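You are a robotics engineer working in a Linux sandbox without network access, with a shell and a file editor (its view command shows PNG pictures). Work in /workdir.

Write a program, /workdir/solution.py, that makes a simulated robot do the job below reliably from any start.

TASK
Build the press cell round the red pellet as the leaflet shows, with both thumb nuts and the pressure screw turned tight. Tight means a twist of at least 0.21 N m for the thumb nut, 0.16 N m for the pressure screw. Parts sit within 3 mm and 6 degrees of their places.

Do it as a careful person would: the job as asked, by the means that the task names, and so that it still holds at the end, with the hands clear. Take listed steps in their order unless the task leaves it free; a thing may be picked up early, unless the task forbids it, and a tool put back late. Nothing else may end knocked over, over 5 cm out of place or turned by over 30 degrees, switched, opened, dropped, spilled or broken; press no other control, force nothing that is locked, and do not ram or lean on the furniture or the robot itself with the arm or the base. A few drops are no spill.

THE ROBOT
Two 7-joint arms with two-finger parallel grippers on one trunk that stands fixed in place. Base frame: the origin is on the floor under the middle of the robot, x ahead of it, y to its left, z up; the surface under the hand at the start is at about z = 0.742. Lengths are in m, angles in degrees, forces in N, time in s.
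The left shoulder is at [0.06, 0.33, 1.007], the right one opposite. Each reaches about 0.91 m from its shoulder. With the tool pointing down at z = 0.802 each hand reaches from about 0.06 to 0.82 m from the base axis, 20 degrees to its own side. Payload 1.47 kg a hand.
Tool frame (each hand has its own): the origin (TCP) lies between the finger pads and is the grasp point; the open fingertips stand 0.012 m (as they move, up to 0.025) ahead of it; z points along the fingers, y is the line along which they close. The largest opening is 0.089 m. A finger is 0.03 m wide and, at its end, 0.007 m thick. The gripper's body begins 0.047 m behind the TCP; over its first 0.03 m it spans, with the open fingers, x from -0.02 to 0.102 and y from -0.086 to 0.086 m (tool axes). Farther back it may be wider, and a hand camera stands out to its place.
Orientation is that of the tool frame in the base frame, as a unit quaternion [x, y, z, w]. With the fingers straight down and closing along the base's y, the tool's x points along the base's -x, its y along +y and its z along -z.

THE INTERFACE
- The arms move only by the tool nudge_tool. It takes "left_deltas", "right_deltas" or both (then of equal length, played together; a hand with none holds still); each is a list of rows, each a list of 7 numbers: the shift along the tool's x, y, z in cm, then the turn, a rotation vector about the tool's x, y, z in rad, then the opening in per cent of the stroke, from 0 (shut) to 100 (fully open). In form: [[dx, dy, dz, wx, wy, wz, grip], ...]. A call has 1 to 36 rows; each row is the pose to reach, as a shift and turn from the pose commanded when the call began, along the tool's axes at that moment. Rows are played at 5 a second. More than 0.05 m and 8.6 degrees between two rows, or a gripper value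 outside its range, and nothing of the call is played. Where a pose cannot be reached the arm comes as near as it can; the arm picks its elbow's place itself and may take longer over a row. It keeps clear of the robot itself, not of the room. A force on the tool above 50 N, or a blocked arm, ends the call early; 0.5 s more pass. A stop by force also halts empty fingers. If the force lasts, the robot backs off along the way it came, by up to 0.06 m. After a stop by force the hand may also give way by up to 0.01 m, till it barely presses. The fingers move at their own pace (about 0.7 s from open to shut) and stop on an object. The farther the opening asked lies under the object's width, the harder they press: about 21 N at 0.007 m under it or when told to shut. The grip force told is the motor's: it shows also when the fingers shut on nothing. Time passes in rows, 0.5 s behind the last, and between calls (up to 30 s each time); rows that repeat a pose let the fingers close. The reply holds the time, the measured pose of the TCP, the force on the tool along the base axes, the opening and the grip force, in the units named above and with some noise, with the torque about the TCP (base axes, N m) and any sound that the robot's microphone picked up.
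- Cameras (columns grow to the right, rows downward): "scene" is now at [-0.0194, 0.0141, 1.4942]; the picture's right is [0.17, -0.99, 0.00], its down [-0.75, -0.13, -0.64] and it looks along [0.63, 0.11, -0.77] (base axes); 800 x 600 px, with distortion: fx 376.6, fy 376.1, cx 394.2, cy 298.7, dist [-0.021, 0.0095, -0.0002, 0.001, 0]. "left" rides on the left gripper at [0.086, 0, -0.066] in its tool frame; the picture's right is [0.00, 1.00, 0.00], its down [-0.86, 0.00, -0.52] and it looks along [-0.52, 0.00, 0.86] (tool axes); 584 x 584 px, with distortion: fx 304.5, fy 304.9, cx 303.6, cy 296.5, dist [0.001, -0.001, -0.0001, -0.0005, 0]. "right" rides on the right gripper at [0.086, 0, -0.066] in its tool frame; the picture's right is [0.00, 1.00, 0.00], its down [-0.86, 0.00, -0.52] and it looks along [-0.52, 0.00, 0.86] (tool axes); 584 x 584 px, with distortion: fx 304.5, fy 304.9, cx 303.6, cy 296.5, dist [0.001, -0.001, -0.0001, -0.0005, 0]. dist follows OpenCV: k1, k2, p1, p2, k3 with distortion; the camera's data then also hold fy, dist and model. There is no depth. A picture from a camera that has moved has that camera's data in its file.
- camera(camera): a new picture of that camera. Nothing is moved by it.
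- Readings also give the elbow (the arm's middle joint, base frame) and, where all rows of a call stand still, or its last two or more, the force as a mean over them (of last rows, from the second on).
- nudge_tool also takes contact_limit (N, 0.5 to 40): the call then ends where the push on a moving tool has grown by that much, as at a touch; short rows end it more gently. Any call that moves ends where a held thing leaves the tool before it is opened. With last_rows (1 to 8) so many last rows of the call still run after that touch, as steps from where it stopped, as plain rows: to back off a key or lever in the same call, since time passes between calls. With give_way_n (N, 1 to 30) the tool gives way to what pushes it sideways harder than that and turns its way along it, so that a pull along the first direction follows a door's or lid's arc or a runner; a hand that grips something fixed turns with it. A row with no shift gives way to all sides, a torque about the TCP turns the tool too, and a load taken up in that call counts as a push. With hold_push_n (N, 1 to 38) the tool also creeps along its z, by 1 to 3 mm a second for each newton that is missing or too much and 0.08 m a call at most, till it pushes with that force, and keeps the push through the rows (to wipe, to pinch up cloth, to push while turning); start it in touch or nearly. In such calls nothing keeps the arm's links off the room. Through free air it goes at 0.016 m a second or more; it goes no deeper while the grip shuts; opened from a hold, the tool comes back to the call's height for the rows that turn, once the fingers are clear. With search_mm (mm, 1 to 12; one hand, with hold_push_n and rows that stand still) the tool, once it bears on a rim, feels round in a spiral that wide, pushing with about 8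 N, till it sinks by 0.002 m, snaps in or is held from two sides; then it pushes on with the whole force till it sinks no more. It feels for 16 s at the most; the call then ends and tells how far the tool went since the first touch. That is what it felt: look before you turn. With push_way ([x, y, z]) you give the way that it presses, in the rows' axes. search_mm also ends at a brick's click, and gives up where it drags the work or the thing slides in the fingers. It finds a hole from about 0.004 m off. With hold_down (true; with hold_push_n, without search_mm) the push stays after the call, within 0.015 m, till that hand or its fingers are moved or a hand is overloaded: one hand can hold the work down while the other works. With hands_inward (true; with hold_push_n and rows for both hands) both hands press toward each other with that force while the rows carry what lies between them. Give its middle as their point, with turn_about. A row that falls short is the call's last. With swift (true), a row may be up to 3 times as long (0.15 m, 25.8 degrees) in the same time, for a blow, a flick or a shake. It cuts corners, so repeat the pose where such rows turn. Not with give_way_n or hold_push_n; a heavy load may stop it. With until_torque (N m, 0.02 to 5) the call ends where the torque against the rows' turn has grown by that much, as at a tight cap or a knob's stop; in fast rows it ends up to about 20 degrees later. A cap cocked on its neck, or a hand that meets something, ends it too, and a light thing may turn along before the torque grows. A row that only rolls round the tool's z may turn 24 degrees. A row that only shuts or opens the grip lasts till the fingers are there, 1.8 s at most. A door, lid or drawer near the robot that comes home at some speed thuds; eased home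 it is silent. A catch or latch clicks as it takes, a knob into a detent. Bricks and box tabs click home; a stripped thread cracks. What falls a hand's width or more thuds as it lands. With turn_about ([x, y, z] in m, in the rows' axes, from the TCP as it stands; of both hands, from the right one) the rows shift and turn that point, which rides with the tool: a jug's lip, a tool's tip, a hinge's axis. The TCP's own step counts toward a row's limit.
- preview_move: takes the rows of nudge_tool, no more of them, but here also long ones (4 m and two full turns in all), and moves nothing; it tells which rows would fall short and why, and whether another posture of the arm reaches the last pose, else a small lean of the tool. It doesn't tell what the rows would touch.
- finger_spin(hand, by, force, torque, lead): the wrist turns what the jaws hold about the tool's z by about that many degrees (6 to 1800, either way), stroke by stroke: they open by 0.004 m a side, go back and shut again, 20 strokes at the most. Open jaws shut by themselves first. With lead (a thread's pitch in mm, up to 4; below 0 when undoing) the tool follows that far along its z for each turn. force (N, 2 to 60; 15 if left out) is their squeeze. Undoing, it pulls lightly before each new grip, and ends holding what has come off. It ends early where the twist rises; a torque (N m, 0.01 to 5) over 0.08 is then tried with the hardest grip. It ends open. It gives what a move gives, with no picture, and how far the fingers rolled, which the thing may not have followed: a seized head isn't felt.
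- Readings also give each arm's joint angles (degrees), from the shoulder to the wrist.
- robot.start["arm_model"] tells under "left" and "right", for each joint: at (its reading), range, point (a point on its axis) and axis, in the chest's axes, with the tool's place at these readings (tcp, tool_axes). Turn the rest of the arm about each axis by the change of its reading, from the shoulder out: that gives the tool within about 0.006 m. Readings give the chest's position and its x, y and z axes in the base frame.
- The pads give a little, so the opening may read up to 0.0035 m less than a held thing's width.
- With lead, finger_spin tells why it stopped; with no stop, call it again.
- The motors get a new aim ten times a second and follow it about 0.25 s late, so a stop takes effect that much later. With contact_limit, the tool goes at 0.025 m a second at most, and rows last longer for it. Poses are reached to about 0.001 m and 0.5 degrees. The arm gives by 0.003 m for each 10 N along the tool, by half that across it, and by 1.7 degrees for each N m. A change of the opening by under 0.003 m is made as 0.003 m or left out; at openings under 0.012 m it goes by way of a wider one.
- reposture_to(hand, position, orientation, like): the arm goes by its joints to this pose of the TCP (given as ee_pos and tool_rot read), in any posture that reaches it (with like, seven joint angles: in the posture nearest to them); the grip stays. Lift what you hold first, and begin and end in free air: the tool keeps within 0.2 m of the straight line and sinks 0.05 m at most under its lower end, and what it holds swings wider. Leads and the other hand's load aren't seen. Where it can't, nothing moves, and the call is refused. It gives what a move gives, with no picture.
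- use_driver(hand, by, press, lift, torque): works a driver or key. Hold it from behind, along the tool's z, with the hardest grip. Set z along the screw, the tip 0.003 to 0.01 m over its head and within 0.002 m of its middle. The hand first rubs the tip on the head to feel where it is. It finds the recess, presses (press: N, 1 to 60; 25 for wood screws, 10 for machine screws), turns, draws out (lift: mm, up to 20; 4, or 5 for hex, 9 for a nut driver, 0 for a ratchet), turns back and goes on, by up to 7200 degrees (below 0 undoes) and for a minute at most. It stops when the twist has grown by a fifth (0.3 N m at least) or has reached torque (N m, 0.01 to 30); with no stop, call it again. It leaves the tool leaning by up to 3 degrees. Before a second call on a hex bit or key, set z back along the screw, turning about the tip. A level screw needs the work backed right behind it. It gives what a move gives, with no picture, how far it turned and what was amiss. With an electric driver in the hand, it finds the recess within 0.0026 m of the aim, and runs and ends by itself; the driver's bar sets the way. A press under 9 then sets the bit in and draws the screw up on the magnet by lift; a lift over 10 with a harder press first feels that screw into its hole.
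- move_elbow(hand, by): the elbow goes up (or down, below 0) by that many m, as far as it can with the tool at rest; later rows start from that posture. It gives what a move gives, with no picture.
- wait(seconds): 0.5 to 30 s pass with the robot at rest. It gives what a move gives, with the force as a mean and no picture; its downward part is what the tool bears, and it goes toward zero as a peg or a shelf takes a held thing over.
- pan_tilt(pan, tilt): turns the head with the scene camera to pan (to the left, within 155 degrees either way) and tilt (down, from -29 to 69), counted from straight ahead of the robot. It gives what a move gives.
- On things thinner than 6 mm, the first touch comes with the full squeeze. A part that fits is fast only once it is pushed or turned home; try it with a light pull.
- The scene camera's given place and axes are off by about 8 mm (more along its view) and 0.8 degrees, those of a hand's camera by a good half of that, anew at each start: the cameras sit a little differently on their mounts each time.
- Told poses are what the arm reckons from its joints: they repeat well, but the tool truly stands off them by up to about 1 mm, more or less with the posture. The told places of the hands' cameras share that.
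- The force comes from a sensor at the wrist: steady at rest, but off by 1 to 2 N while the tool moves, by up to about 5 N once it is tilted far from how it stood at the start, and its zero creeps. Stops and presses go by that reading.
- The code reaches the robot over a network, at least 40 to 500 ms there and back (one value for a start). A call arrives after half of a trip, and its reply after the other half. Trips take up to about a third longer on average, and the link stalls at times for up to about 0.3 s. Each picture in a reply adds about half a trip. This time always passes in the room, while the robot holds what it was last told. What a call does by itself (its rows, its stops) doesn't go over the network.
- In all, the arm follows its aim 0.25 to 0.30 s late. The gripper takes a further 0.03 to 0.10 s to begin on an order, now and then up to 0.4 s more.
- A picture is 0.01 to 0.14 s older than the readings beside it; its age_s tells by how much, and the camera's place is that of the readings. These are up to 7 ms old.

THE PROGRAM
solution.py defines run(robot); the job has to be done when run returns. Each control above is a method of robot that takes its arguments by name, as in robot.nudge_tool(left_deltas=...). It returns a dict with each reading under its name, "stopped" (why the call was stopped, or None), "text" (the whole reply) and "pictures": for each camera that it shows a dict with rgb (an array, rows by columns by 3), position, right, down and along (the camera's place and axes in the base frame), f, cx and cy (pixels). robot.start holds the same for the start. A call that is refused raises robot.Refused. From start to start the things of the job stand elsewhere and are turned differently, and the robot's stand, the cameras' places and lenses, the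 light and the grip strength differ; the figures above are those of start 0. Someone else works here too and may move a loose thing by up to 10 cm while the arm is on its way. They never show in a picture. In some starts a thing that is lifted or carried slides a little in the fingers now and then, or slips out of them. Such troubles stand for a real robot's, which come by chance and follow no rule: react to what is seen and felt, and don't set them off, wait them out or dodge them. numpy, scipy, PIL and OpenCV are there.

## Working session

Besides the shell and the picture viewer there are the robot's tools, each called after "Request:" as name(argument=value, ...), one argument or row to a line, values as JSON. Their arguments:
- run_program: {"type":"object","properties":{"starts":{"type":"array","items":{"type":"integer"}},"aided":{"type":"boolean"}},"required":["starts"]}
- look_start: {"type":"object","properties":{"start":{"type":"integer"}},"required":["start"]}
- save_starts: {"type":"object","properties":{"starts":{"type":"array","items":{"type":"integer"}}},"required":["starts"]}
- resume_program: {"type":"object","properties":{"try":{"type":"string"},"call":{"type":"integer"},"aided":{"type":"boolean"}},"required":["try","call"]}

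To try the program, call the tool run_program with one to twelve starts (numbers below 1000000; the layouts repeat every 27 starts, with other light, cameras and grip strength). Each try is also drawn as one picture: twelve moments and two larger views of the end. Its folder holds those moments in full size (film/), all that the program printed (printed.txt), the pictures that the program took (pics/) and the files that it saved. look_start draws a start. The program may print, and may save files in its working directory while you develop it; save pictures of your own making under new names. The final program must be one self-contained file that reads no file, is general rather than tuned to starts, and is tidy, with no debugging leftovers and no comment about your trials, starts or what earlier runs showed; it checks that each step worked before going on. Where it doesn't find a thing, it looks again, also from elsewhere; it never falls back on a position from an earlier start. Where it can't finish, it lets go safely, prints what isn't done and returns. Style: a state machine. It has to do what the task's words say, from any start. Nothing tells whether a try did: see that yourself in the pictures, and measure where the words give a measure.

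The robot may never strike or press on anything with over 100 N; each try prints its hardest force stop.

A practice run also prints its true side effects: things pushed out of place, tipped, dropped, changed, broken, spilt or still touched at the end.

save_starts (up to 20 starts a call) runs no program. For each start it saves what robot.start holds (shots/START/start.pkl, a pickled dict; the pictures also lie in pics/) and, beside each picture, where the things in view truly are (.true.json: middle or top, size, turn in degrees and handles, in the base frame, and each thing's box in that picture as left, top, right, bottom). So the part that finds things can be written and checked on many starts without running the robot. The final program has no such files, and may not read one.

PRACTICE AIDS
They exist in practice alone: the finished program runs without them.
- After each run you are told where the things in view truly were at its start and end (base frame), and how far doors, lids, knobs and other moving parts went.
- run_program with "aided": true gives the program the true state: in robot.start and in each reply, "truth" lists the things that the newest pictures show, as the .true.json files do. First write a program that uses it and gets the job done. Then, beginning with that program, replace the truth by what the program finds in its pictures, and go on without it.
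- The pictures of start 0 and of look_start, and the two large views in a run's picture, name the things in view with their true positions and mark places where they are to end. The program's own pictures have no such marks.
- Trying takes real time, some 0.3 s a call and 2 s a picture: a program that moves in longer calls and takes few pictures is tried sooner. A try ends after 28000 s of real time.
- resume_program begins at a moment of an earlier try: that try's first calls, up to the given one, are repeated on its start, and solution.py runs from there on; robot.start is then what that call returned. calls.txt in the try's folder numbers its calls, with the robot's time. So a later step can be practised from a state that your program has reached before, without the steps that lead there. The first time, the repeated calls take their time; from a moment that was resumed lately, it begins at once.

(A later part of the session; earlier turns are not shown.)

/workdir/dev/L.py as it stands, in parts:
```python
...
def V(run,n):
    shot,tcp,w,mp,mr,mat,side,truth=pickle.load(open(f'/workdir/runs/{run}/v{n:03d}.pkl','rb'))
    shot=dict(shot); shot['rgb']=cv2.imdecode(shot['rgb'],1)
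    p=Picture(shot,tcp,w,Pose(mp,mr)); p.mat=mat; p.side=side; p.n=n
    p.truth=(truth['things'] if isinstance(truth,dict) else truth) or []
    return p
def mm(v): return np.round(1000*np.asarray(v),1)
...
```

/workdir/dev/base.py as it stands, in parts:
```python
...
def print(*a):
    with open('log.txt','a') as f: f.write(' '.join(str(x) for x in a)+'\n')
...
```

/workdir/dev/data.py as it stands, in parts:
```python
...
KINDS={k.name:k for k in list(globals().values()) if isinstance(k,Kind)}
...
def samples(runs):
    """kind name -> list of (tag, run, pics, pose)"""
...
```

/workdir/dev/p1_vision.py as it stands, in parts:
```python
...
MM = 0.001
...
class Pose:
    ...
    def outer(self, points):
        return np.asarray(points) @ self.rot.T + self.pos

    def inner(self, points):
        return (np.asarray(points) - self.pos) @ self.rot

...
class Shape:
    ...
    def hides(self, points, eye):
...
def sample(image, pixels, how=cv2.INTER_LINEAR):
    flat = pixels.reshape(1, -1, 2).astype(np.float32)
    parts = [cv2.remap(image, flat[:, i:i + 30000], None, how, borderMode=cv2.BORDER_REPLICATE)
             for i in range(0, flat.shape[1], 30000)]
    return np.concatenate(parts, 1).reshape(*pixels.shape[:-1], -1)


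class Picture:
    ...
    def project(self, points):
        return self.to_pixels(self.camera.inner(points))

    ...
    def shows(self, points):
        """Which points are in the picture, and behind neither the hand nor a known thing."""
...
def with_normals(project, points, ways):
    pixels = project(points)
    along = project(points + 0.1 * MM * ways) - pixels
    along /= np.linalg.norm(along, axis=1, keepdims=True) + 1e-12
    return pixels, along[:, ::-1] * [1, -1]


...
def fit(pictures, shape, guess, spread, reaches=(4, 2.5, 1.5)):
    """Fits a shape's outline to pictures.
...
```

View /workdir/pics/m.png

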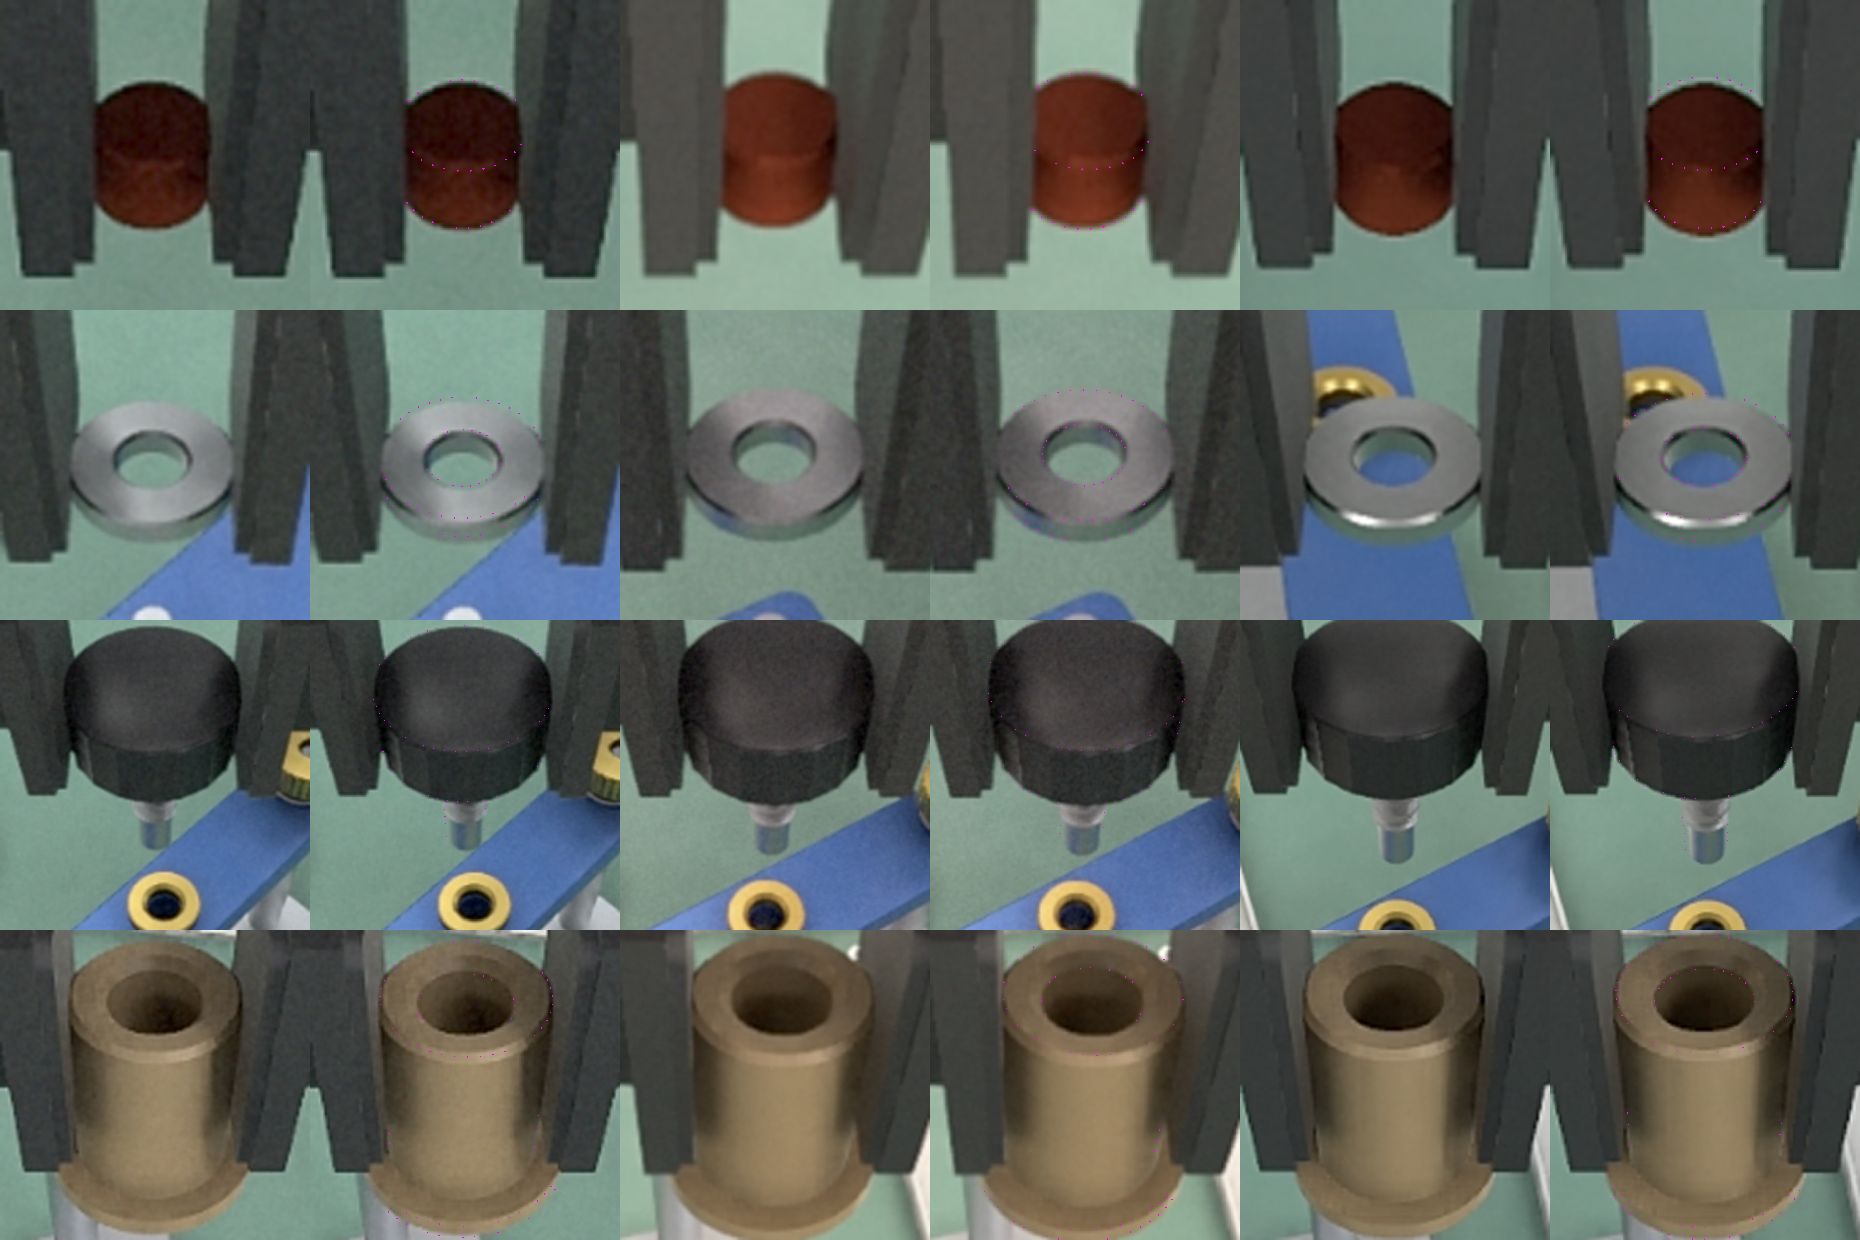

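```bash
cd /workdir && cat > dev/t9.py <<'E'
exec(open('/workdir/dev/data.py').read())
S=samples(['017','019'])
from scipy.ndimage import maximum_filter
for name,k in KINDS.items():
    if name not in S or not k.round: continue
    views=[]
    for tag,run,ns,pose in S[name]:
        if tag=='INSPECT' and name=='red pellet': continue
        ps=[V(run,n) for n in ns]
        if tag=='HOLD': pose=ps[0].tool@pose
        m=fit(ps,k.shape,pose,(1,1,0.5 if tag!='INSPECT' else 2,0,0,0),(2,1.5))
        views+=[(p,m.pose,tag) for p in ps]
    print(name,len(views))
    for x,r,z in k.shape.rings:
        ang=np.linspace(0,2*np.pi,48,endpoint=False); c,s=np.cos(ang),np.sin(ang)
        dr,dz=np.meshgrid(np.arange(-1.5,1.51,0.15)*MM,np.arange(-2.1,2.11,0.15)*MM)
        tot=0;n=0
        for p,P,tag in views:
            if tag=='INSPECT' and z<k.height*0.5: continue
            pts=np.c_[r*c,r*s,z+0*c]; vis=~k.shape.hides(pts,P.inner(p.camera.pos))&p.shows(P.outer(pts))
            if vis.sum()<3: continue
            R=(r+dr).reshape(-1,1); Z=(z+dz).reshape(-1,1)
            Q=np.stack([R*c[vis],R*s[vis],Z+0*c[vis]],-1).reshape(-1,3); W=np.tile(np.c_[-s,c,0*c][vis],(len(R),1))
            px,nn=with_normals(lambda q:p.project(P.outer(q)),Q,W)
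            g=np.linalg.norm(sample(p.rgb,px+0.6*nn,cv2.INTER_CUBIC)-sample(p.rgb,px-0.6*nn,cv2.INTER_CUBIC),axis=1).reshape(len(R),-1)
            g=g/(g.max(0)+3*p.grain)
            tot=tot+g.sum(1); n+=vis.sum()
        H=(tot/n).reshape(dr.shape); pk=np.argwhere((H==maximum_filter(H,5))&(H>0.6*H.max()))
        pk=sorted(pk,key=lambda i:-H[tuple(i)])[:3]
        print('   ring',mm(r),mm(z),'now %.2f'%H[14,10],'peaks',[(float(mm(r+dr[tuple(i)])),float(mm(z+dz[tuple(i)])),round(float(H[tuple(i)]),2)) for i in pk])
E
python3 dev/t9.py
```

```text
white insulator 25
   ring 18.0 12.6 now 0.74 peaks [(18.0, 12.8, 0.75)]
   ring 13.5 12.1 now 0.67 peaks [(13.6, 12.0, 0.7), (14.2, 13.2, 0.49)]
   ring 18.0 0.2 now 0.63 peaks [(18.0, 0.2, 0.63)]
steel anvil 24
   ring 6.0 25.9 now 0.42 peaks [(5.5, 26.0, 0.57), (6.4, 25.3, 0.47)]
   ring 12.7 10.3 now 0.68 peaks [(12.7, 10.1, 0.68)]
   ring 12.9 0.2 now 0.53 peaks [(12.9, -0.1, 0.57)]
   ring 6.3 10.3 now 0.59 peaks [(6.4, 11.2, 0.67)]
beige sleeve 25
   ring 11.7 33.2 now 0.45 peaks [(12.4, 32.2, 0.64), (11.7, 33.3, 0.46)]
   ring 6.7 31.6 now 0.76 peaks [(6.7, 31.8, 0.76)]
   ring 16.8 3.0 now 0.69 peaks [(17.0, 3.3, 0.71), (17.4, 0.9, 0.54)]
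   ring 17.0 0.2 now 0.53 peaks [(16.7, 2.3, 0.65), (17.0, -0.1, 0.56)]
blue jacket 25
   ring 18.9 22.8 now 0.67 peaks [(18.9, 22.8, 0.67)]
   ring 13.0 22.0 now 0.52 peaks [(12.8, 22.1, 0.53), (14.0, 23.3, 0.51)]
   ring 18.8 0.0 now 0.72 peaks [(18.8, -0.3, 0.74)]
red pellet 15
   ring 6.4 8.6 now 0.69 peaks [(6.4, 8.6, 0.69)]
   ring 6.4 0.2 now 0.79 peaks [(6.4, 0.0, 0.79)]
brass plunger 19
   ring 12.8 29.2 now 0.66 peaks [(13.0, 29.2, 0.7), (12.0, 30.6, 0.55)]
   ring 12.8 18.3 now 0.46 peaks [(13.0, 18.9, 0.48), (14.3, 16.2, 0.35)]
   ring 6.2 0.4 now 0.37 peaks [(6.2, -0.4, 0.46), (6.2, -1.7, 0.41), (7.7, -1.7, 0.4)]
black insulator 19
   ring 17.9 12.3 now 0.72 peaks [(17.9, 12.3, 0.72), (17.2, 13.5, 0.48)]
   ring 8.9 13.2 now 0.80 peaks [(8.9, 13.4, 0.82)]
   ring 17.8 0.0 now 0.73 peaks [(17.8, -0.3, 0.78)]
washer 36
   ring 10.6 3.6 now 0.62 peaks [(10.6, 3.4, 0.62)]
   ring 5.0 3.2 now 0.62 peaks [(5.1, 3.3, 0.63), (4.1, 1.1, 0.38)]
   ring 10.7 0.2 now 0.30 peaks [(10.2, 2.3, 0.64)]
thumb nut 34
   ring 13.4 14.6 now 0.69 peaks [(13.6, 14.6, 0.71)]
   ring 4.6 14.3 now 0.75 peaks [(4.4, 14.3, 0.76), (3.1, 12.2, 0.48)]
   ring 13.7 5.0 now 0.60 peaks [(13.7, 4.8, 0.6), (12.2, 7.1, 0.39)]
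pressure screw 18
   ring 16.5 49.6 now 0.63 peaks [(16.8, 49.2, 0.64)]
   ring 16.5 36.0 now 0.68 peaks [(16.6, 36.2, 0.69)]
```

```bash
cd /workdir && grep -E "TRY thumb|HOLD thumb" runs/019_start1/log.txt | cut -c1-190; for r in 1 2 3; do grep -A60 "^TIGHTEN" runs/019_start$r/log.txt | awk '/^TIGHTEN/{printf "\n"; t=1; next} /^RELEASE/{t=0} t&&/ Mz /{for(i=1;i<=NF;i++) if($i=="Mz") printf "%s%s ", ($4==6?"Q":""), $(i+1)}'; done; echo; grep -h -E "fitted|FIT other" runs/019_start*/log.txt | sed 's/yaw.* d / /' | awk '{k=$1$2$3; if($2=="other")k="stud"; a[k]=a[k] " | " substr($0,index($0,k=="stud"?"score":"["))} END{for(k in a) print k, a[k]}' | cut -c1-330 | grep -v "washer\["; grep -A8 "^INSPECT" runs/019_start*/log.txt | grep FIT | awk '{k=$3$4; sub(/\[.*/,"",k); a[k]=a[k] " " $(NF-2)} END{for(k in a) print k, a[k]}'
```

```text
  HOLD thumb nut 97 was [-0.4 -0.  30. ] moved [0.4 0.  4.4] lean -0.0->-0.1 score 0.67 true (array([-0.4,  1. , 34.3]), 0)
  HOLD thumb nut 99 was [ 0.   0.  34.4] moved [ 0.1 -0.  -0.1] lean -0.1->-0.2 score 0.56 true (array([ 0.1, -0.3, 33.8]), 0)
  TRY thumb nut off [ 0.2 -0.1] [-0.  -0.1] yaw -0.0 tilt 0.5 touch True h 129.0 stop 128.0
  HOLD thumb nut 105 was [ 0.2  0.  29.9] moved [0.9 0.1 1.2] lean 0.1->-0.0 score 0.72 true (array([-0.3, -0.3, 31.8]), 0)
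  HOLD thumb nut 107 was [ 0.2  0.  29.9] moved [0.9 0.1 1.2] lean 0.1->-0.0 score 0.56 true (array([ 0.5,  0.1, 31.5]), 0)
  TRY thumb nut off [-0.1  0.1] [-0.1  0.2] yaw -0.2 tilt 0.6 touch True h 131.6 stop 128.0
  HOLD thumb nut 108 was [ 0.2  0.  29.9] moved [0.9 0.1 1.2] lean 0.1->-0.0 score 0.55 true (array([ 0.3,  0.7, 32.1]), 0)
  TRY thumb nut off [ 0.2 -0.2] [-0.1  0.2] yaw -0.2 tilt 0.5 touch True h 131.5 stop 128.0
  HOLD thumb nut 109 was [ 0.2  0.  29.9] moved [1.1 0.  1.2] lean 0.1->-0.1 score 0.58 true (array([-0.4, -0.3, 32. ]), 0)
  HOLD thumb nut 110 was [ 1.2  0.  31.1] moved [-0.  -0.   0.3] lean -0.1->0.1 score 0.68 true (array([-0.4,  0.3, 32.3]), 1)
  HOLD thumb nut 112 was [ 1.2  0.  31.1] moved [-0.1 -0.   0.4] lean -0.1->0.1 score 0.57 true (array([ 0.6, -0.3, 32.6]), 1)
  TRY thumb nut off [ 0.2 -0.2] [-0.7  0.1] yaw 0.1 tilt 0.5 touch True h 132.5 stop 128.0
  HOLD thumb nut 113 was [ 1.2  0.  31.1] moved [-0.1  0.   0.4] lean -0.1->0.1 score 0.57 true (array([-0.2, -0.2, 32.3]), 1)
  TRY thumb nut off [-0.1  0.1] [-1.   0.2] yaw 0.1 tilt 0.5 touch True h 130.3 stop 128.0

-0.02 -0.03 -0.03 -0.01 0.2 0.15 0.12 0.09 0.08 0.01 0.11 0.2 0.29 
-0.03 -0.03 0.02 0.23 0.19 0.16 0.15 0.13 0.09 -0.02 0.02 0.17 0.23 Q0.08 -0.03 -0.02 -0.03 0.02 0.23 0.25 
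-0.02 -0.01 -0.01 0.27 
0.01 0.01 0.07 0.18 0.19 0.17 0.11 0.09 0.03 0.0 0.1 0.23 0.3 
-0.01 -0.01 -0.02 0.19 0.19 0.11 0.12 0.08 0.04 -0.02 0.12 0.19 0.24 Q-0.08 -0.02 -0.01 0.0 0.0 -0.03 0.21 0.19 0.17 0.12 0.09 0.06 -0.02 0.07 0.18 0.27 
-0.01 0.0 -0.01 0.29 
0.0 0.01 0.01 0.04 0.04 0.02 0.03 0.03 0.0 0.03 0.03 0.02 0.02 Q-0.02 0.0 0.01 0.01 -0.01 0.04 0.01 0.03 0.02 0.04 0.03 0.03 0.03 0.03 0.04 Q-0.03 0.01 -0.01 -0.01 -0.03 0.22 0.17 0.12 0.09 0.05 -0.02 0.09 0.22 0.34 
0.01 0.0 0.01 0.08 -0.01 0.09 0.18 0.3 
0.0 0.02 0.0 0.28 
fittedbeigesleeve  | [-0.7 -0.6 33.8] | [ 0.5 -0.5 33.4] | [-0.1  0.5 33.5] | [-0.3  0.4 33.1]
fittedthumbnut  | [-70.8  -0.1 121.9] | [ 70.7  -1.3 121.1] | [-70.6  -0.5 121.5] | [ 70.7  -0.  121.8] | [-70.7   0.1 122.6] | [ 70.8  -0.3 121.7]
fittedredpellet  | [-1.   0.  47.3] | [ 0.8 -1.5 48.4] | [ 0.   0.1 48.5]
fittedsteelanvil  | [-0.4 -0.3 20.3] | [ 1.1 -0.9 21.7] | [-0.3  0.3 21. ] | [ 0.2  0.  22. ]
fittedbluebridge  | [  0.4   0.4 106.5] | [ -0.5  -0.2 103.6] | [  0.5  -0.1 105.1]
stud  | score 0.53 share 1.00 | score 0.55 share 1.00 | score 0.02 share 1.00 | score 0.23 share 1.00 | score 0.20 share 1.00 | score 0.55 share 1.00 | score 0.52 share 1.00 | score 0.31 share 1.00 | score 0.22 share 1.00 | score 0.48 share 1.00 | score 0.56 share 1.00 | score 0.19 share 1.00 | score 0.15 share 1.00
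fittedblackinsulator  | [-0.4 -2.4 82.7] | [ 0.8 -1.4 82.6] | [-1.4  1.2 82.9]
fittedbluejacket  | [-0.4 -1.  36.9] | [ 0.7 -1.1 36.7] | [-0.4  0.3 37.4] | [ 0.7  1.2 36.8]
fittedbrassplunger  | [-1.1 -1.3 57.3] | [ 0.3 -1.4 58. ] | [-1.3  0.4 57.6]
fittedpressurescrew  | [ 0.4  0.4 97.7] | [-0.3  0.8 96.8] | [ 0.7  0.3 98.1]
fittedwhiteinsulator  | [-0.2  0.  12.4] | [-0.1  0.1 12.1] | [-0.4  0.5 12. ] | [ 0.2 -0.7 12.1]
steelanvil  0.50 0.46 0.49 0.52
blackinsulator  0.87 0.87 0.88
washer  0.78 0.70 0.60 0.66 0.73 0.71
pressurescrew  0.68 0.73 0.71
bluejacket  0.85 0.85 0.85 0.83
beigesleeve  0.73 0.71 0.66 0.71
brassplunger  0.68 0.71 0.72
whiteinsulator  0.87 0.85 0.90 0.88
redpellet  0.35 0.39 0.54
thumbnut  0.77 0.62 0.64 0.64 0.68 0.71
bluebridge  0.80 0.78 0.81
```

```bash
cd /workdir && awk '/^RUN_DOWN/{t=1} /^TIGHTEN/{t=0} t' runs/019_start3/log.txt | grep -E "RUN|spin|rolled" | sed 's/j \[[^]]*\]//; s/.force.: 20, //' | cut -c1-190 | head -24; grep -h finger_spin runs/019_start[12]/log.txt | sed 's/j \[[^]]*\]//; s/.force.: 20, //' | cut -c1-150 | awk '{print $1,$6,$11,$12,$13,$14,$15,$16,$17,$18,$19,$20,$21,$22,$23}' | head -12
```

```text
RUN_DOWN thumb nut c375 t580
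    c376 t644 r finger_spin {'by': 1080.0, 'torque': 0.28350000000000003, 'lead': 1.25} [558.2  65.5 893. ] yaw128.2 [-0.1 -0.5] F [0.1, -0.3, 0.0] Mz 0.01 w 41.2 0.0  
      | fingers rolled: 1080.0
    c380 t674 r finger_spin {'by': 270.0, 'torque': 0.28350000000000003, 'lead': 1.25} [558.2  65.3 891.3] yaw-142.2 [0.6 0.1] F [-0.1, -0.6, -0.2] Mz 0.01 w 41.2 0.1  
      | fingers rolled: 270.0
    c382 t693 r finger_spin {'by': 270.0, 'torque': 0.28350000000000003, 'lead': 1.25} [558.5  65.4 892. ] yaw128.0 [-0.   0.3] F [-0.1, -0.4, -0.1] Mz 0.01 w 41.2 0.0  
      | fingers rolled: 270.0
    c384 t720 r finger_spin {'by': 270.0, 'torque': 0.28350000000000003, 'lead': 1.25} [558.7  66.  891.4] yaw-142.3 [-0.7 -0.1] F [-0.1, -0.4, -0.1] Mz 0.0 w 41.2 0.0  
      | fingers rolled: 270.0
RUN_DOWN thumb nut c458 t829
    c459 t891 r finger_spin {'by': 1080.0, 'torque': 0.28350000000000003, 'lead': 1.25} [430.8   8.2 895.5] yaw132.0 [-0.8 -0.4] F [-0.2, -0.4, -0.1] Mz 0.0 w 41.2 0.1  
      | fingers rolled: 1080.0
    c463 t955 r finger_spin {'by': 846.7975903995825, 'torque': 0.28350000000000003, 'lead': 1.25} [431.3   7.6 892. ] yaw-175.0 [0.7 0.6] F [-0.1, -0.4, -0.4] Mz 0.0 w 41.2 0.0  
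      | fingers rolled: 847.0
    c465 t982 r finger_spin {'by': 270.0, 'torque': 0.28350000000000003, 'lead': 1.25} [431.5   7.4 891.7] yaw152.6 [-0.2 -0.2] F [0.1, -0.3, -0.2] Mz 0.01 w 41.2 0.2  the twist at the wrist
      | fingers rolled: 220.0
RUN_DOWN pressure screw c503 t1042
    c504 t1108 r finger_spin {'by': 1080.0, 'torque': 0.21600000000000003, 'lead': 1.5} [495.1  35.9 898.6] yaw172.3 [-0.4 -0.3] F [0.0, -0.4, -0.1] Mz 0.01 w 48.4 0.0  
      | fingers rolled: 1080.0
    c506 t1128 r finger_spin {'by': 270.0, 'torque': 0.21600000000000003, 'lead': 1.5} [494.7  36.  898.5] yaw82.3 [0.  0.2] F [-0.2, -0.1, -0.1] Mz 0.0 w 48.4 0.0  
      | fingers rolled: 270.0
    c508 t1151 r finger_spin {'by': 270.0, 'torque': 0.21600000000000003, 'lead': 1.5} [495.   35.8 898.6] yaw178.5 [ 0.1 -0. ] F [-0.1, -0.4, -0.2] Mz 0.0 w 49.6 0.1  the twist at the wrist
      | fingers rolled: 83.0
c370 1080.0, [429.7 1.5 901.3] yaw131.7 [-0.9 -0.3] F [-0.2, 0.2, -0.3] M  
c372 1080.0, [429.7 2.2 899.4] yaw71.0 [-0.3 0.5] F [0.1, 0.3, -0.3] Mz  
c374 555.3825119735482, [429.7 1.4 899.6] yaw171.1 [-0.2 -0.2] F [0.2, 0.    
c441 1080.0, [567.2 26.2 898.7] yaw124.8 [0.8 0.3] F [0.0, 0.2, -0.3] Mz  
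c443 1080.0, [567.7 26.3 894.8] yaw44.3 [1. 0.] F [-0.1, 0.0, -0.3] Mz -0 
c445 270.0, [567.4 26.8 894.4] yaw161.4 [-0.2 0.3] F [0.0, 0.2, -0.3] Mz  
c496 1080.0, [499.3 13.8 901.1] yaw128.0 [0.9 0.1] F [0.0, 0.1, -0.1] Mz - 
c498 462.36486016437345, [499.9 13.9 900.1] yaw-164.3 [-0.2 0.6] F [-0.2,     
c377 1080.0, [426.9 3.3 900.2] yaw132.2 [1.1 0.4] F [-0.4, -0.3, 0.6] Mz  
c380 1080.0, [427.1 3. 897.3] yaw72.0 [-0.8 0.4] F [-0.7, -0.9, 0.2] Mz  
c382 414.2708585271433, [427.1 3. 897.1] yaw168.9 [ 0.3 -0.1] F [-0.3, -   
c429 1080.0, [565.4 28.2 898.1] yaw125.2 [-0.9 0.8] F [-0.8, -0.7, 0.2] M  
```

```bash
cd /workdir && ls && wc -l dev/p*.py && cat dev/p1_vision.py
```

```text
dev
dev_bak1
pics
runs
shots
solution.py
start0
  389 dev/p1_vision.py
  192 dev/p2_parts.py
  208 dev/p3_arm.py
  440 dev/p4_job.py
  113 dev/p9_dev.py
 1342 total
"""Builds the press cell round the red pellet, as a state machine.

Each hand camera is calibrated on its own fingers.  Things are found and
measured by fitting their outlines to the pictures, set down by touch, and
checked in a new picture before the next step of the leaflet begins.
Lengths are in m, except in the tables of shapes, which are in mm.
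"""
from collections import Counter
from contextlib import suppress
from copy import copy
from dataclasses import dataclass
from itertools import product

import cv2
import numpy as np
from scipy.spatial.transform import Rotation

MM = 0.001
UP = np.array([0.0, 0.0, 1.0])
BENCH_Z = 0.742
TRAY_FLOOR = 0.0037


# ------------------------------------------------------------------ geometry

def turn(vector_deg):
    return Rotation.from_rotvec(np.radians(vector_deg)).as_matrix()


def heading(deg):
    return np.array([np.cos(np.radians(deg)), np.sin(np.radians(deg)), 0.0])


def bearing(vector):
    return float(np.degrees(np.arctan2(vector[1], vector[0])))


def wrapped(deg, period=360.0):
    return (deg + period / 2) % period - period / 2


def apart(a, b):
    """The level distance between two points."""
    return float(np.hypot(a[0] - b[0], a[1] - b[1]))


def at_height(point, z):
    return np.array([point[0], point[1], z])


@dataclass
class Pose:
    pos: np.ndarray
    rot: np.ndarray

    @staticmethod
    def upright(pos, yaw=0.0):
        return Pose(np.array(pos, float), turn(UP * yaw))

    @property
    def yaw(self):
        return bearing(self.rot[:, 0])

    @property
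    def tilt(self):
        return float(np.degrees(np.arccos(min(1.0, abs(self.rot[2, 2])))))

    def outer(self, points):
        return np.asarray(points) @ self.rot.T + self.pos

    def inner(self, points):
        return (np.asarray(points) - self.pos) @ self.rot

    def inverse(self):
        return Pose(-self.rot.T @ self.pos, self.rot.T)

    def __matmul__(self, other):
        return Pose(self.outer(other.pos), self.rot @ other.rot)

    def moved(self, step):
        """Shifted (mm) and turned (degrees) along its own axes."""
        return self @ Pose(step[:3] * MM, turn(step[3:]))


def rays_hit_box(points, eye, box):
    """Whether the lines from the points to the eye pass through the box."""
    ray = eye - points
    ray = np.where(np.abs(ray) < 1e-9, 1e-9, ray)
    a, b = (box[0::2] - points) / ray, (box[1::2] - points) / ray
    return np.minimum(a, b).max(-1).clip(0) < np.maximum(a, b).min(-1).clip(max=1)


def rays_hit_tube(points, eye, tube):
    x, bore, radius, foot, top = tube
    ray, start = eye - points, points[:, :2] - [x, 0.0]
    rise = np.where(np.abs(ray[:, 2]) < 1e-9, 1e-9, ray[:, 2])
    a, b = (foot - points[:, 2]) / rise, (top - points[:, 2]) / rise
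    first, last = np.minimum(a, b).clip(0), np.maximum(a, b).clip(max=1)
    nearest = -(start * ray[:, :2]).sum(1) / ((ray[:, :2] ** 2).sum(1) + 1e-12)
    spans = [np.hypot(*(start + t[:, None] * ray[:, :2]).T)
             for t in (first, last, np.clip(nearest, first, last))]
    return (first < last) & (spans[2] < radius) & (np.maximum(spans[0], spans[1]) > bore)


class Shape:
    """A part's body and edges, from the middle of its underside.

    tubes: (x, bore radius, radius, foot, top); rims: round edges that show from
    above (x, radius, z); hems: those lower down; slab: (half length, half width, foot, top).
    """
    SKIN = 0.4 * MM

    def __init__(self, tubes, rims, hems=(), slab=None):
        self.tubes = np.array(tubes) * MM
        self.rims = np.array(rims) * MM
        self.rings = np.array([*rims, *hems]) * MM
        self.slab = None if slab is None else np.array(slab) * MM

    def hides(self, points, eye):
        hidden = np.zeros(len(points), bool)
        for tube in self.tubes:
            skin = self.SKIN * np.array([0, tube[1] > 0, -1, 1, -1])
            hidden |= rays_hit_tube(points, eye, tube + skin)
        if self.slab is not None:
            length, width, foot, top = self.slab + self.SKIN * np.array([-1, -1, 1, -1])
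            hidden |= rays_hit_box(points, eye, np.array([-length, length, -width, width, foot, top]))
        return hidden

    def outline(self, eye):
        """Points and directions of the edges that face the eye."""
        points, ways = [], []

        def line(a, b, spacing):
            a, b = np.array(a), np.array(b)
            count = max(2, int(np.linalg.norm(b - a) / spacing))
            points.append(np.linspace(a, b, count))
            ways.append(np.tile((b - a) / np.linalg.norm(b - a), (count, 1)))

        for x, radius, z in self.rings:
            angles = np.linspace(0, 2 * np.pi, int(16 + 2400 * radius), endpoint=False)
            cos, sin = np.cos(angles), np.sin(angles)
            points.append(np.c_[x + radius * cos, radius * sin, z + 0 * cos])
            ways.append(np.c_[-sin, cos, 0 * cos])
        for x, _, radius, foot, top in self.tubes:
            span = np.hypot(eye[0] - x, eye[1])
            if span > 2 * radius and (top - foot) * span > 0.003 * np.linalg.norm(eye):
                for side in (1, -1):
                    angle = np.arctan2(eye[1], eye[0] - x) + side * np.arccos(radius / span)
                    rim = [x + radius * np.cos(angle), radius * np.sin(angle)]
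                    line(rim + [foot + 1.5 * MM], rim + [top - 1.5 * MM], 0.0015 + (top - foot) / 40)
        if self.slab is not None:
            length, width, foot, top = self.slab
            corner = 7 * MM
            for z in (foot, top):
                for side in (1, -1):
                    line([corner - length, side * width, z], [length - corner, side * width, z], 0.004)
                    line([side * length, corner - width, z], [side * length, width - corner, z], 0.002)
        points, ways = np.vstack(points), np.vstack(ways)
        shown = ~self.hides(points, eye)
        return points[shown], ways[shown]


# ------------------------------------------------------- the hand and its camera

STROKE = 0.089
CAMERA_MOUNT = Pose(np.array([0.086, 0.0, -0.066]),
                    turn([0, -31.15, 0]) @ turn([0, 0, 90]))

# Straight edges of one finger's outline (mm, from its pad with the jaws open),
# each with the number of points that are measured on it.
FINGER_EDGES = [((-14.3, 0.0, -19.3), (-14.3, 0.0, 7.7), 14),
                ((-10.8, 0.05, 12.2), (11.2, 0.05, 12.2), 10),
                ((15.5, 2.5, 11.75), (15.5, 5.5, 11.75), 3),
                ((16.25, 6.9, 9.7), (16.25, 6.9, -1.3), 6),
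                ((8.25, 13.9, -0.3), (8.25, 13.9, -19.3), 10),
                ((8.65, 19.5, -32.9), (8.65, 29.0, -42.4), 8)]
FINGER_BOXES = np.array([(-16, 17, -0.6, 8, -28, 13), (-10, 10, 0, 15, -40, 4),
                         (-13, 14, 2, 21, -48, -22), (-13, 14, 8, 44, -62, -35)]) * MM
PALM_BOX = np.array([-22, 22, -56, 56, -150, -45]) * MM


def finger_advance(width):
    """How far the fingers stand ahead of where they are when fully open."""
    return np.sqrt(0.055 ** 2 - (width / 2 - 0.009) ** 2) - 0.04204


def tip_ahead(width):
    return 0.012 + finger_advance(width)


def finger_outline(width):
    points, ways = [], []
    for side in (1, -1):
        for a, b, count in FINGER_EDGES:
            line = np.linspace(a, b, count) * MM + [0, width / 2, finger_advance(width)]
            way = (line[-1] - line[0]) / np.linalg.norm(line[-1] - line[0])
            points.append(line * [1, side, 1])
            ways.append(np.tile(way * [side, 1, side], (count, 1)))
    return np.vstack(points), np.vstack(ways)


def hand_boxes(width):
    boxes = FINGER_BOXES + np.repeat([0, width / 2, finger_advance(width)], 2)
    return [PALM_BOX, *boxes, *(boxes[:, [0, 1, 3, 2, 4, 5]] * [1, 1, -1, -1, 1, 1])]


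def sample(image, pixels, how=cv2.INTER_LINEAR):
    flat = pixels.reshape(1, -1, 2).astype(np.float32)
    parts = [cv2.remap(image, flat[:, i:i + 30000], None, how, borderMode=cv2.BORDER_REPLICATE)
             for i in range(0, flat.shape[1], 30000)]
    return np.concatenate(parts, 1).reshape(*pixels.shape[:-1], -1)


class Picture:
    """A hand camera's picture, with the place of the tool and of the camera."""

    def __init__(self, shot, tcp, width, mount):
        self.rgb = shot["rgb"].astype(np.float32)
        self.lens = (shot["f"], shot.get("fy", shot["f"]), shot["cx"], shot["cy"],
                     *shot.get("dist", [0] * 5))
        axes = Rotation.from_matrix(np.c_[shot["right"], shot["down"], shot["along"]]).as_matrix()
        self.tool = Pose(np.array(tcp, float), axes @ CAMERA_MOUNT.rot.T)
        self.camera = self.tool @ mount
        self.width = width
        self.smooth = cv2.GaussianBlur(self.rgb, (0, 0), 0.7)
        steps = np.linalg.norm(self.smooth[:, 1:] - self.smooth[:, :-1], axis=2)
        self.grain = max(0.8, float(np.median(steps)))
        self.covers = []

    def bare(self):
        picture = copy(self)
        picture.covers = []
        return picture

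    def behind(self, things):
        """The same picture, with these things (shape, pose) known to hide what lies behind them."""
        picture = copy(self)
        picture.covers = self.covers + things
        return picture

    def to_pixels(self, points):
        """From the camera's own axes to pixels."""
        fx, fy, cx, cy, k1, k2, p1, p2, k3 = self.lens
        depth = np.maximum(points[..., 2], 0.01)
        x, y = (points[..., 0] / depth).clip(-3, 3), (points[..., 1] / depth).clip(-3, 3)
        r2 = x * x + y * y
        scale = 1 + r2 * (k1 + r2 * (k2 + r2 * k3))
        return np.stack([cx + fx * (x * scale + 2 * p1 * x * y + p2 * (r2 + 2 * x * x)),
                         cy + fy * (y * scale + 2 * p2 * x * y + p1 * (r2 + 2 * y * y))], -1)

    def project(self, points):
        return self.to_pixels(self.camera.inner(points))

    def colours(self, points):
        return sample(self.smooth, self.project(points))

    def shows(self, points):
        """Which points are in the picture, and behind neither the hand nor a known thing."""
        pixels = self.project(points)
        shown = ((pixels > 5) & (pixels < np.array(self.rgb.shape[1::-1]) - 6)).all(1)
        local, eye = self.tool.inner(points), self.tool.inner(self.camera.pos)
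        for box in hand_boxes(self.width):
            shown &= ~rays_hit_box(local, eye, box)
        for shape, pose in self.covers:
            shown &= ~shape.hides(pose.inner(points), pose.inner(self.camera.pos))
        return shown

    def edges(self, pixels, normals, reach, brightening=False):
        """The offset and strength of the likeliest edge across each outline point."""
        across = np.arange(-reach - 1.5, reach + 1.51, 0.5)
        along = normals[:, ::-1] * [1, -1]
        grid = (pixels[:, None, None] + across[:, None, None] * normals[:, None, None]
                + np.array([-1.0, 0.0, 1.0])[:, None] * along[:, None, None])
        profile = sample(self.rgb, grid, cv2.INTER_CUBIC).mean(2)
        step = profile[:, 2:] - profile[:, :-2]
        size = step.mean(2) if brightening else np.linalg.norm(step, axis=2)
        before, here, after, across = size[:, :-2], size[:, 1:-1], size[:, 2:], across[2:-2]
        peaks = here * ((here >= before) & (here > after))
        pick = np.arange(len(pixels)), np.argmax(peaks * np.exp(-0.7 * (across / reach) ** 2), 1)
        bend = np.minimum(before[pick] - 2 * here[pick] + after[pick], -1e-6)
        return across[pick[1]] + (0.25 * (before[pick] - after[pick]) / bend).clip(-0.5, 0.5), peaks[pick]

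    def agreement(self, pixels, normals):
        """For each outline point, from -1 to 1: whether an edge runs along it."""
        along = normals[:, ::-1] * [1, -1]
        power = [((sample(self.smooth, pixels + way) - sample(self.smooth, pixels - way)) ** 2).sum(1)
                 for way in (0.8 * normals, 0.8 * along)]
        return (power[0] - 3 * power[1]) / (power[0] + 3 * power[1] + (4 * self.grain) ** 2)


def with_normals(project, points, ways):
    pixels = project(points)
    along = project(points + 0.1 * MM * ways) - pixels
    along /= np.linalg.norm(along, axis=1, keepdims=True) + 1e-12
    return pixels, along[:, ::-1] * [1, -1]


def robust_step(residuals, values, spread, scale, rounds=4):
    """Least squares that discounts outliers; spread is how far each value may be from zero."""
    values, free = values.copy(), np.flatnonzero(spread)
    base = residuals(values)
    slopes = np.stack([(residuals(values + 0.01 * np.eye(len(values))[i]) - base) / 0.01 for i in free], 1)
    step = np.zeros(len(free))
    for k in range(rounds):
        weights = 1 / (1 + ((base + slopes @ step) / (scale * (2 if k == 0 else 1))) ** 2)
        prior = 1 / spread[free] ** 2
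        step = -np.linalg.solve(slopes.T @ (slopes * weights[:, None]) + np.diag(prior),
                                slopes.T @ (weights * base) + prior * values[free])
    values[free] += step
    return values


def calibrate(pictures):
    """The camera's true mount, from the fingers' outline; and the share of it that fits."""
    first = pictures[0]
    points, ways = finger_outline(first.width)
    _, normals = with_normals(lambda p: first.to_pixels(CAMERA_MOUNT.inner(p)), points, ways)
    shifts = np.stack(np.meshgrid(*[np.arange(-15, 15.1, 1.25)] * 3), -1).reshape(-1, 3)
    pixels = first.to_pixels(CAMERA_MOUNT.inner(points) - shifts[:, None] * MM)
    light = np.log(8 + first.smooth.mean(2))
    contrast = (sample(light, pixels + 2 * normals) - sample(light, pixels - 2 * normals)).clip(-0.5, 0.5)
    values = np.r_[shifts[np.argmax(contrast.mean((1, 2)))], np.zeros(3 + len(pictures))]
    spread = np.r_[[25.0] * 3, [2.0] * 3, [0.6] * len(pictures)]

    def outline(values, i):
        mount = CAMERA_MOUNT.moved(values[:6])
        return with_normals(lambda p: pictures[i].to_pixels(mount.inner(p)),
                            *finger_outline(pictures[i].width + values[6 + i] * MM))

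    for reach in (5, 4, 3, 2, 2):
        found = []
        for i, picture in enumerate(pictures):
            pixels, normals = outline(values, i)
            offsets, strength = picture.edges(pixels, normals, reach, brightening=True)
            found.append((pixels + offsets[:, None] * normals, normals, strength > 2 * picture.grain))

        def misses(values):
            return np.concatenate([((outline(values, i)[0] - marks) * normals).sum(1)[clear]
                                   for i, (marks, normals, clear) in enumerate(found)])

        values = robust_step(misses, values, spread, reach / 5)
    return CAMERA_MOUNT.moved(values[:6]), np.sum(np.abs(misses(values)) < 0.6) / (len(points) * len(pictures))


# --------------------------------------------------------------- measuring things

@dataclass
class Match:
    pose: Pose
    score: float  # how well the picture's edges follow the outline, up to 1
    share: float  # how much of the outline is in view


def fit(pictures, shape, guess, spread, reaches=(4, 2.5, 1.5)):
    """Fits a shape's outline to pictures.

    spread: how far the pose may differ from the guess along (mm) and about
    (degrees) its own axes; a zero holds that value.
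    """
    spread = np.array(spread, float)
    values = np.zeros(6)

    def visible(picture, pose):
        points, ways = shape.outline(pose.inner(picture.camera.pos))
        shown = picture.shows(pose.outer(points))
        pixels, normals = with_normals(lambda p: picture.project(pose.outer(p)), points[shown], ways[shown])
        return points[shown], pixels, normals, shown.mean()

    for reach in reaches:
        found = []
        for picture in pictures:
            points, pixels, normals, _ = visible(picture, guess.moved(values))
            if len(points) >= 8:
                offsets, strength = picture.edges(pixels, normals, reach)
                clear = strength > 3 * picture.grain
                found.append((picture, points[clear], (pixels + offsets[:, None] * normals)[clear], normals[clear]))
        if sum(len(entry[1]) for entry in found) < 8:
            return Match(guess, 0.0, 0.0)

        def misses(values):
            pose = guess.moved(values)
            return np.concatenate([((picture.project(pose.outer(points)) - marks) * normals).sum(1)
                                   for picture, points, marks, normals in found])

        values = robust_step(misses, values, spread / 2, reach / 2.5)
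    pose = guess.moved(values)
    views = [(picture, *visible(picture, pose)) for picture in pictures]
    votes = [picture.agreement(pixels, normals) for picture, points, pixels, normals, _ in views if len(points)]
    return Match(pose, float(np.concatenate(votes).mean()) if votes else 0.0, max(view[4] for view in views))
```

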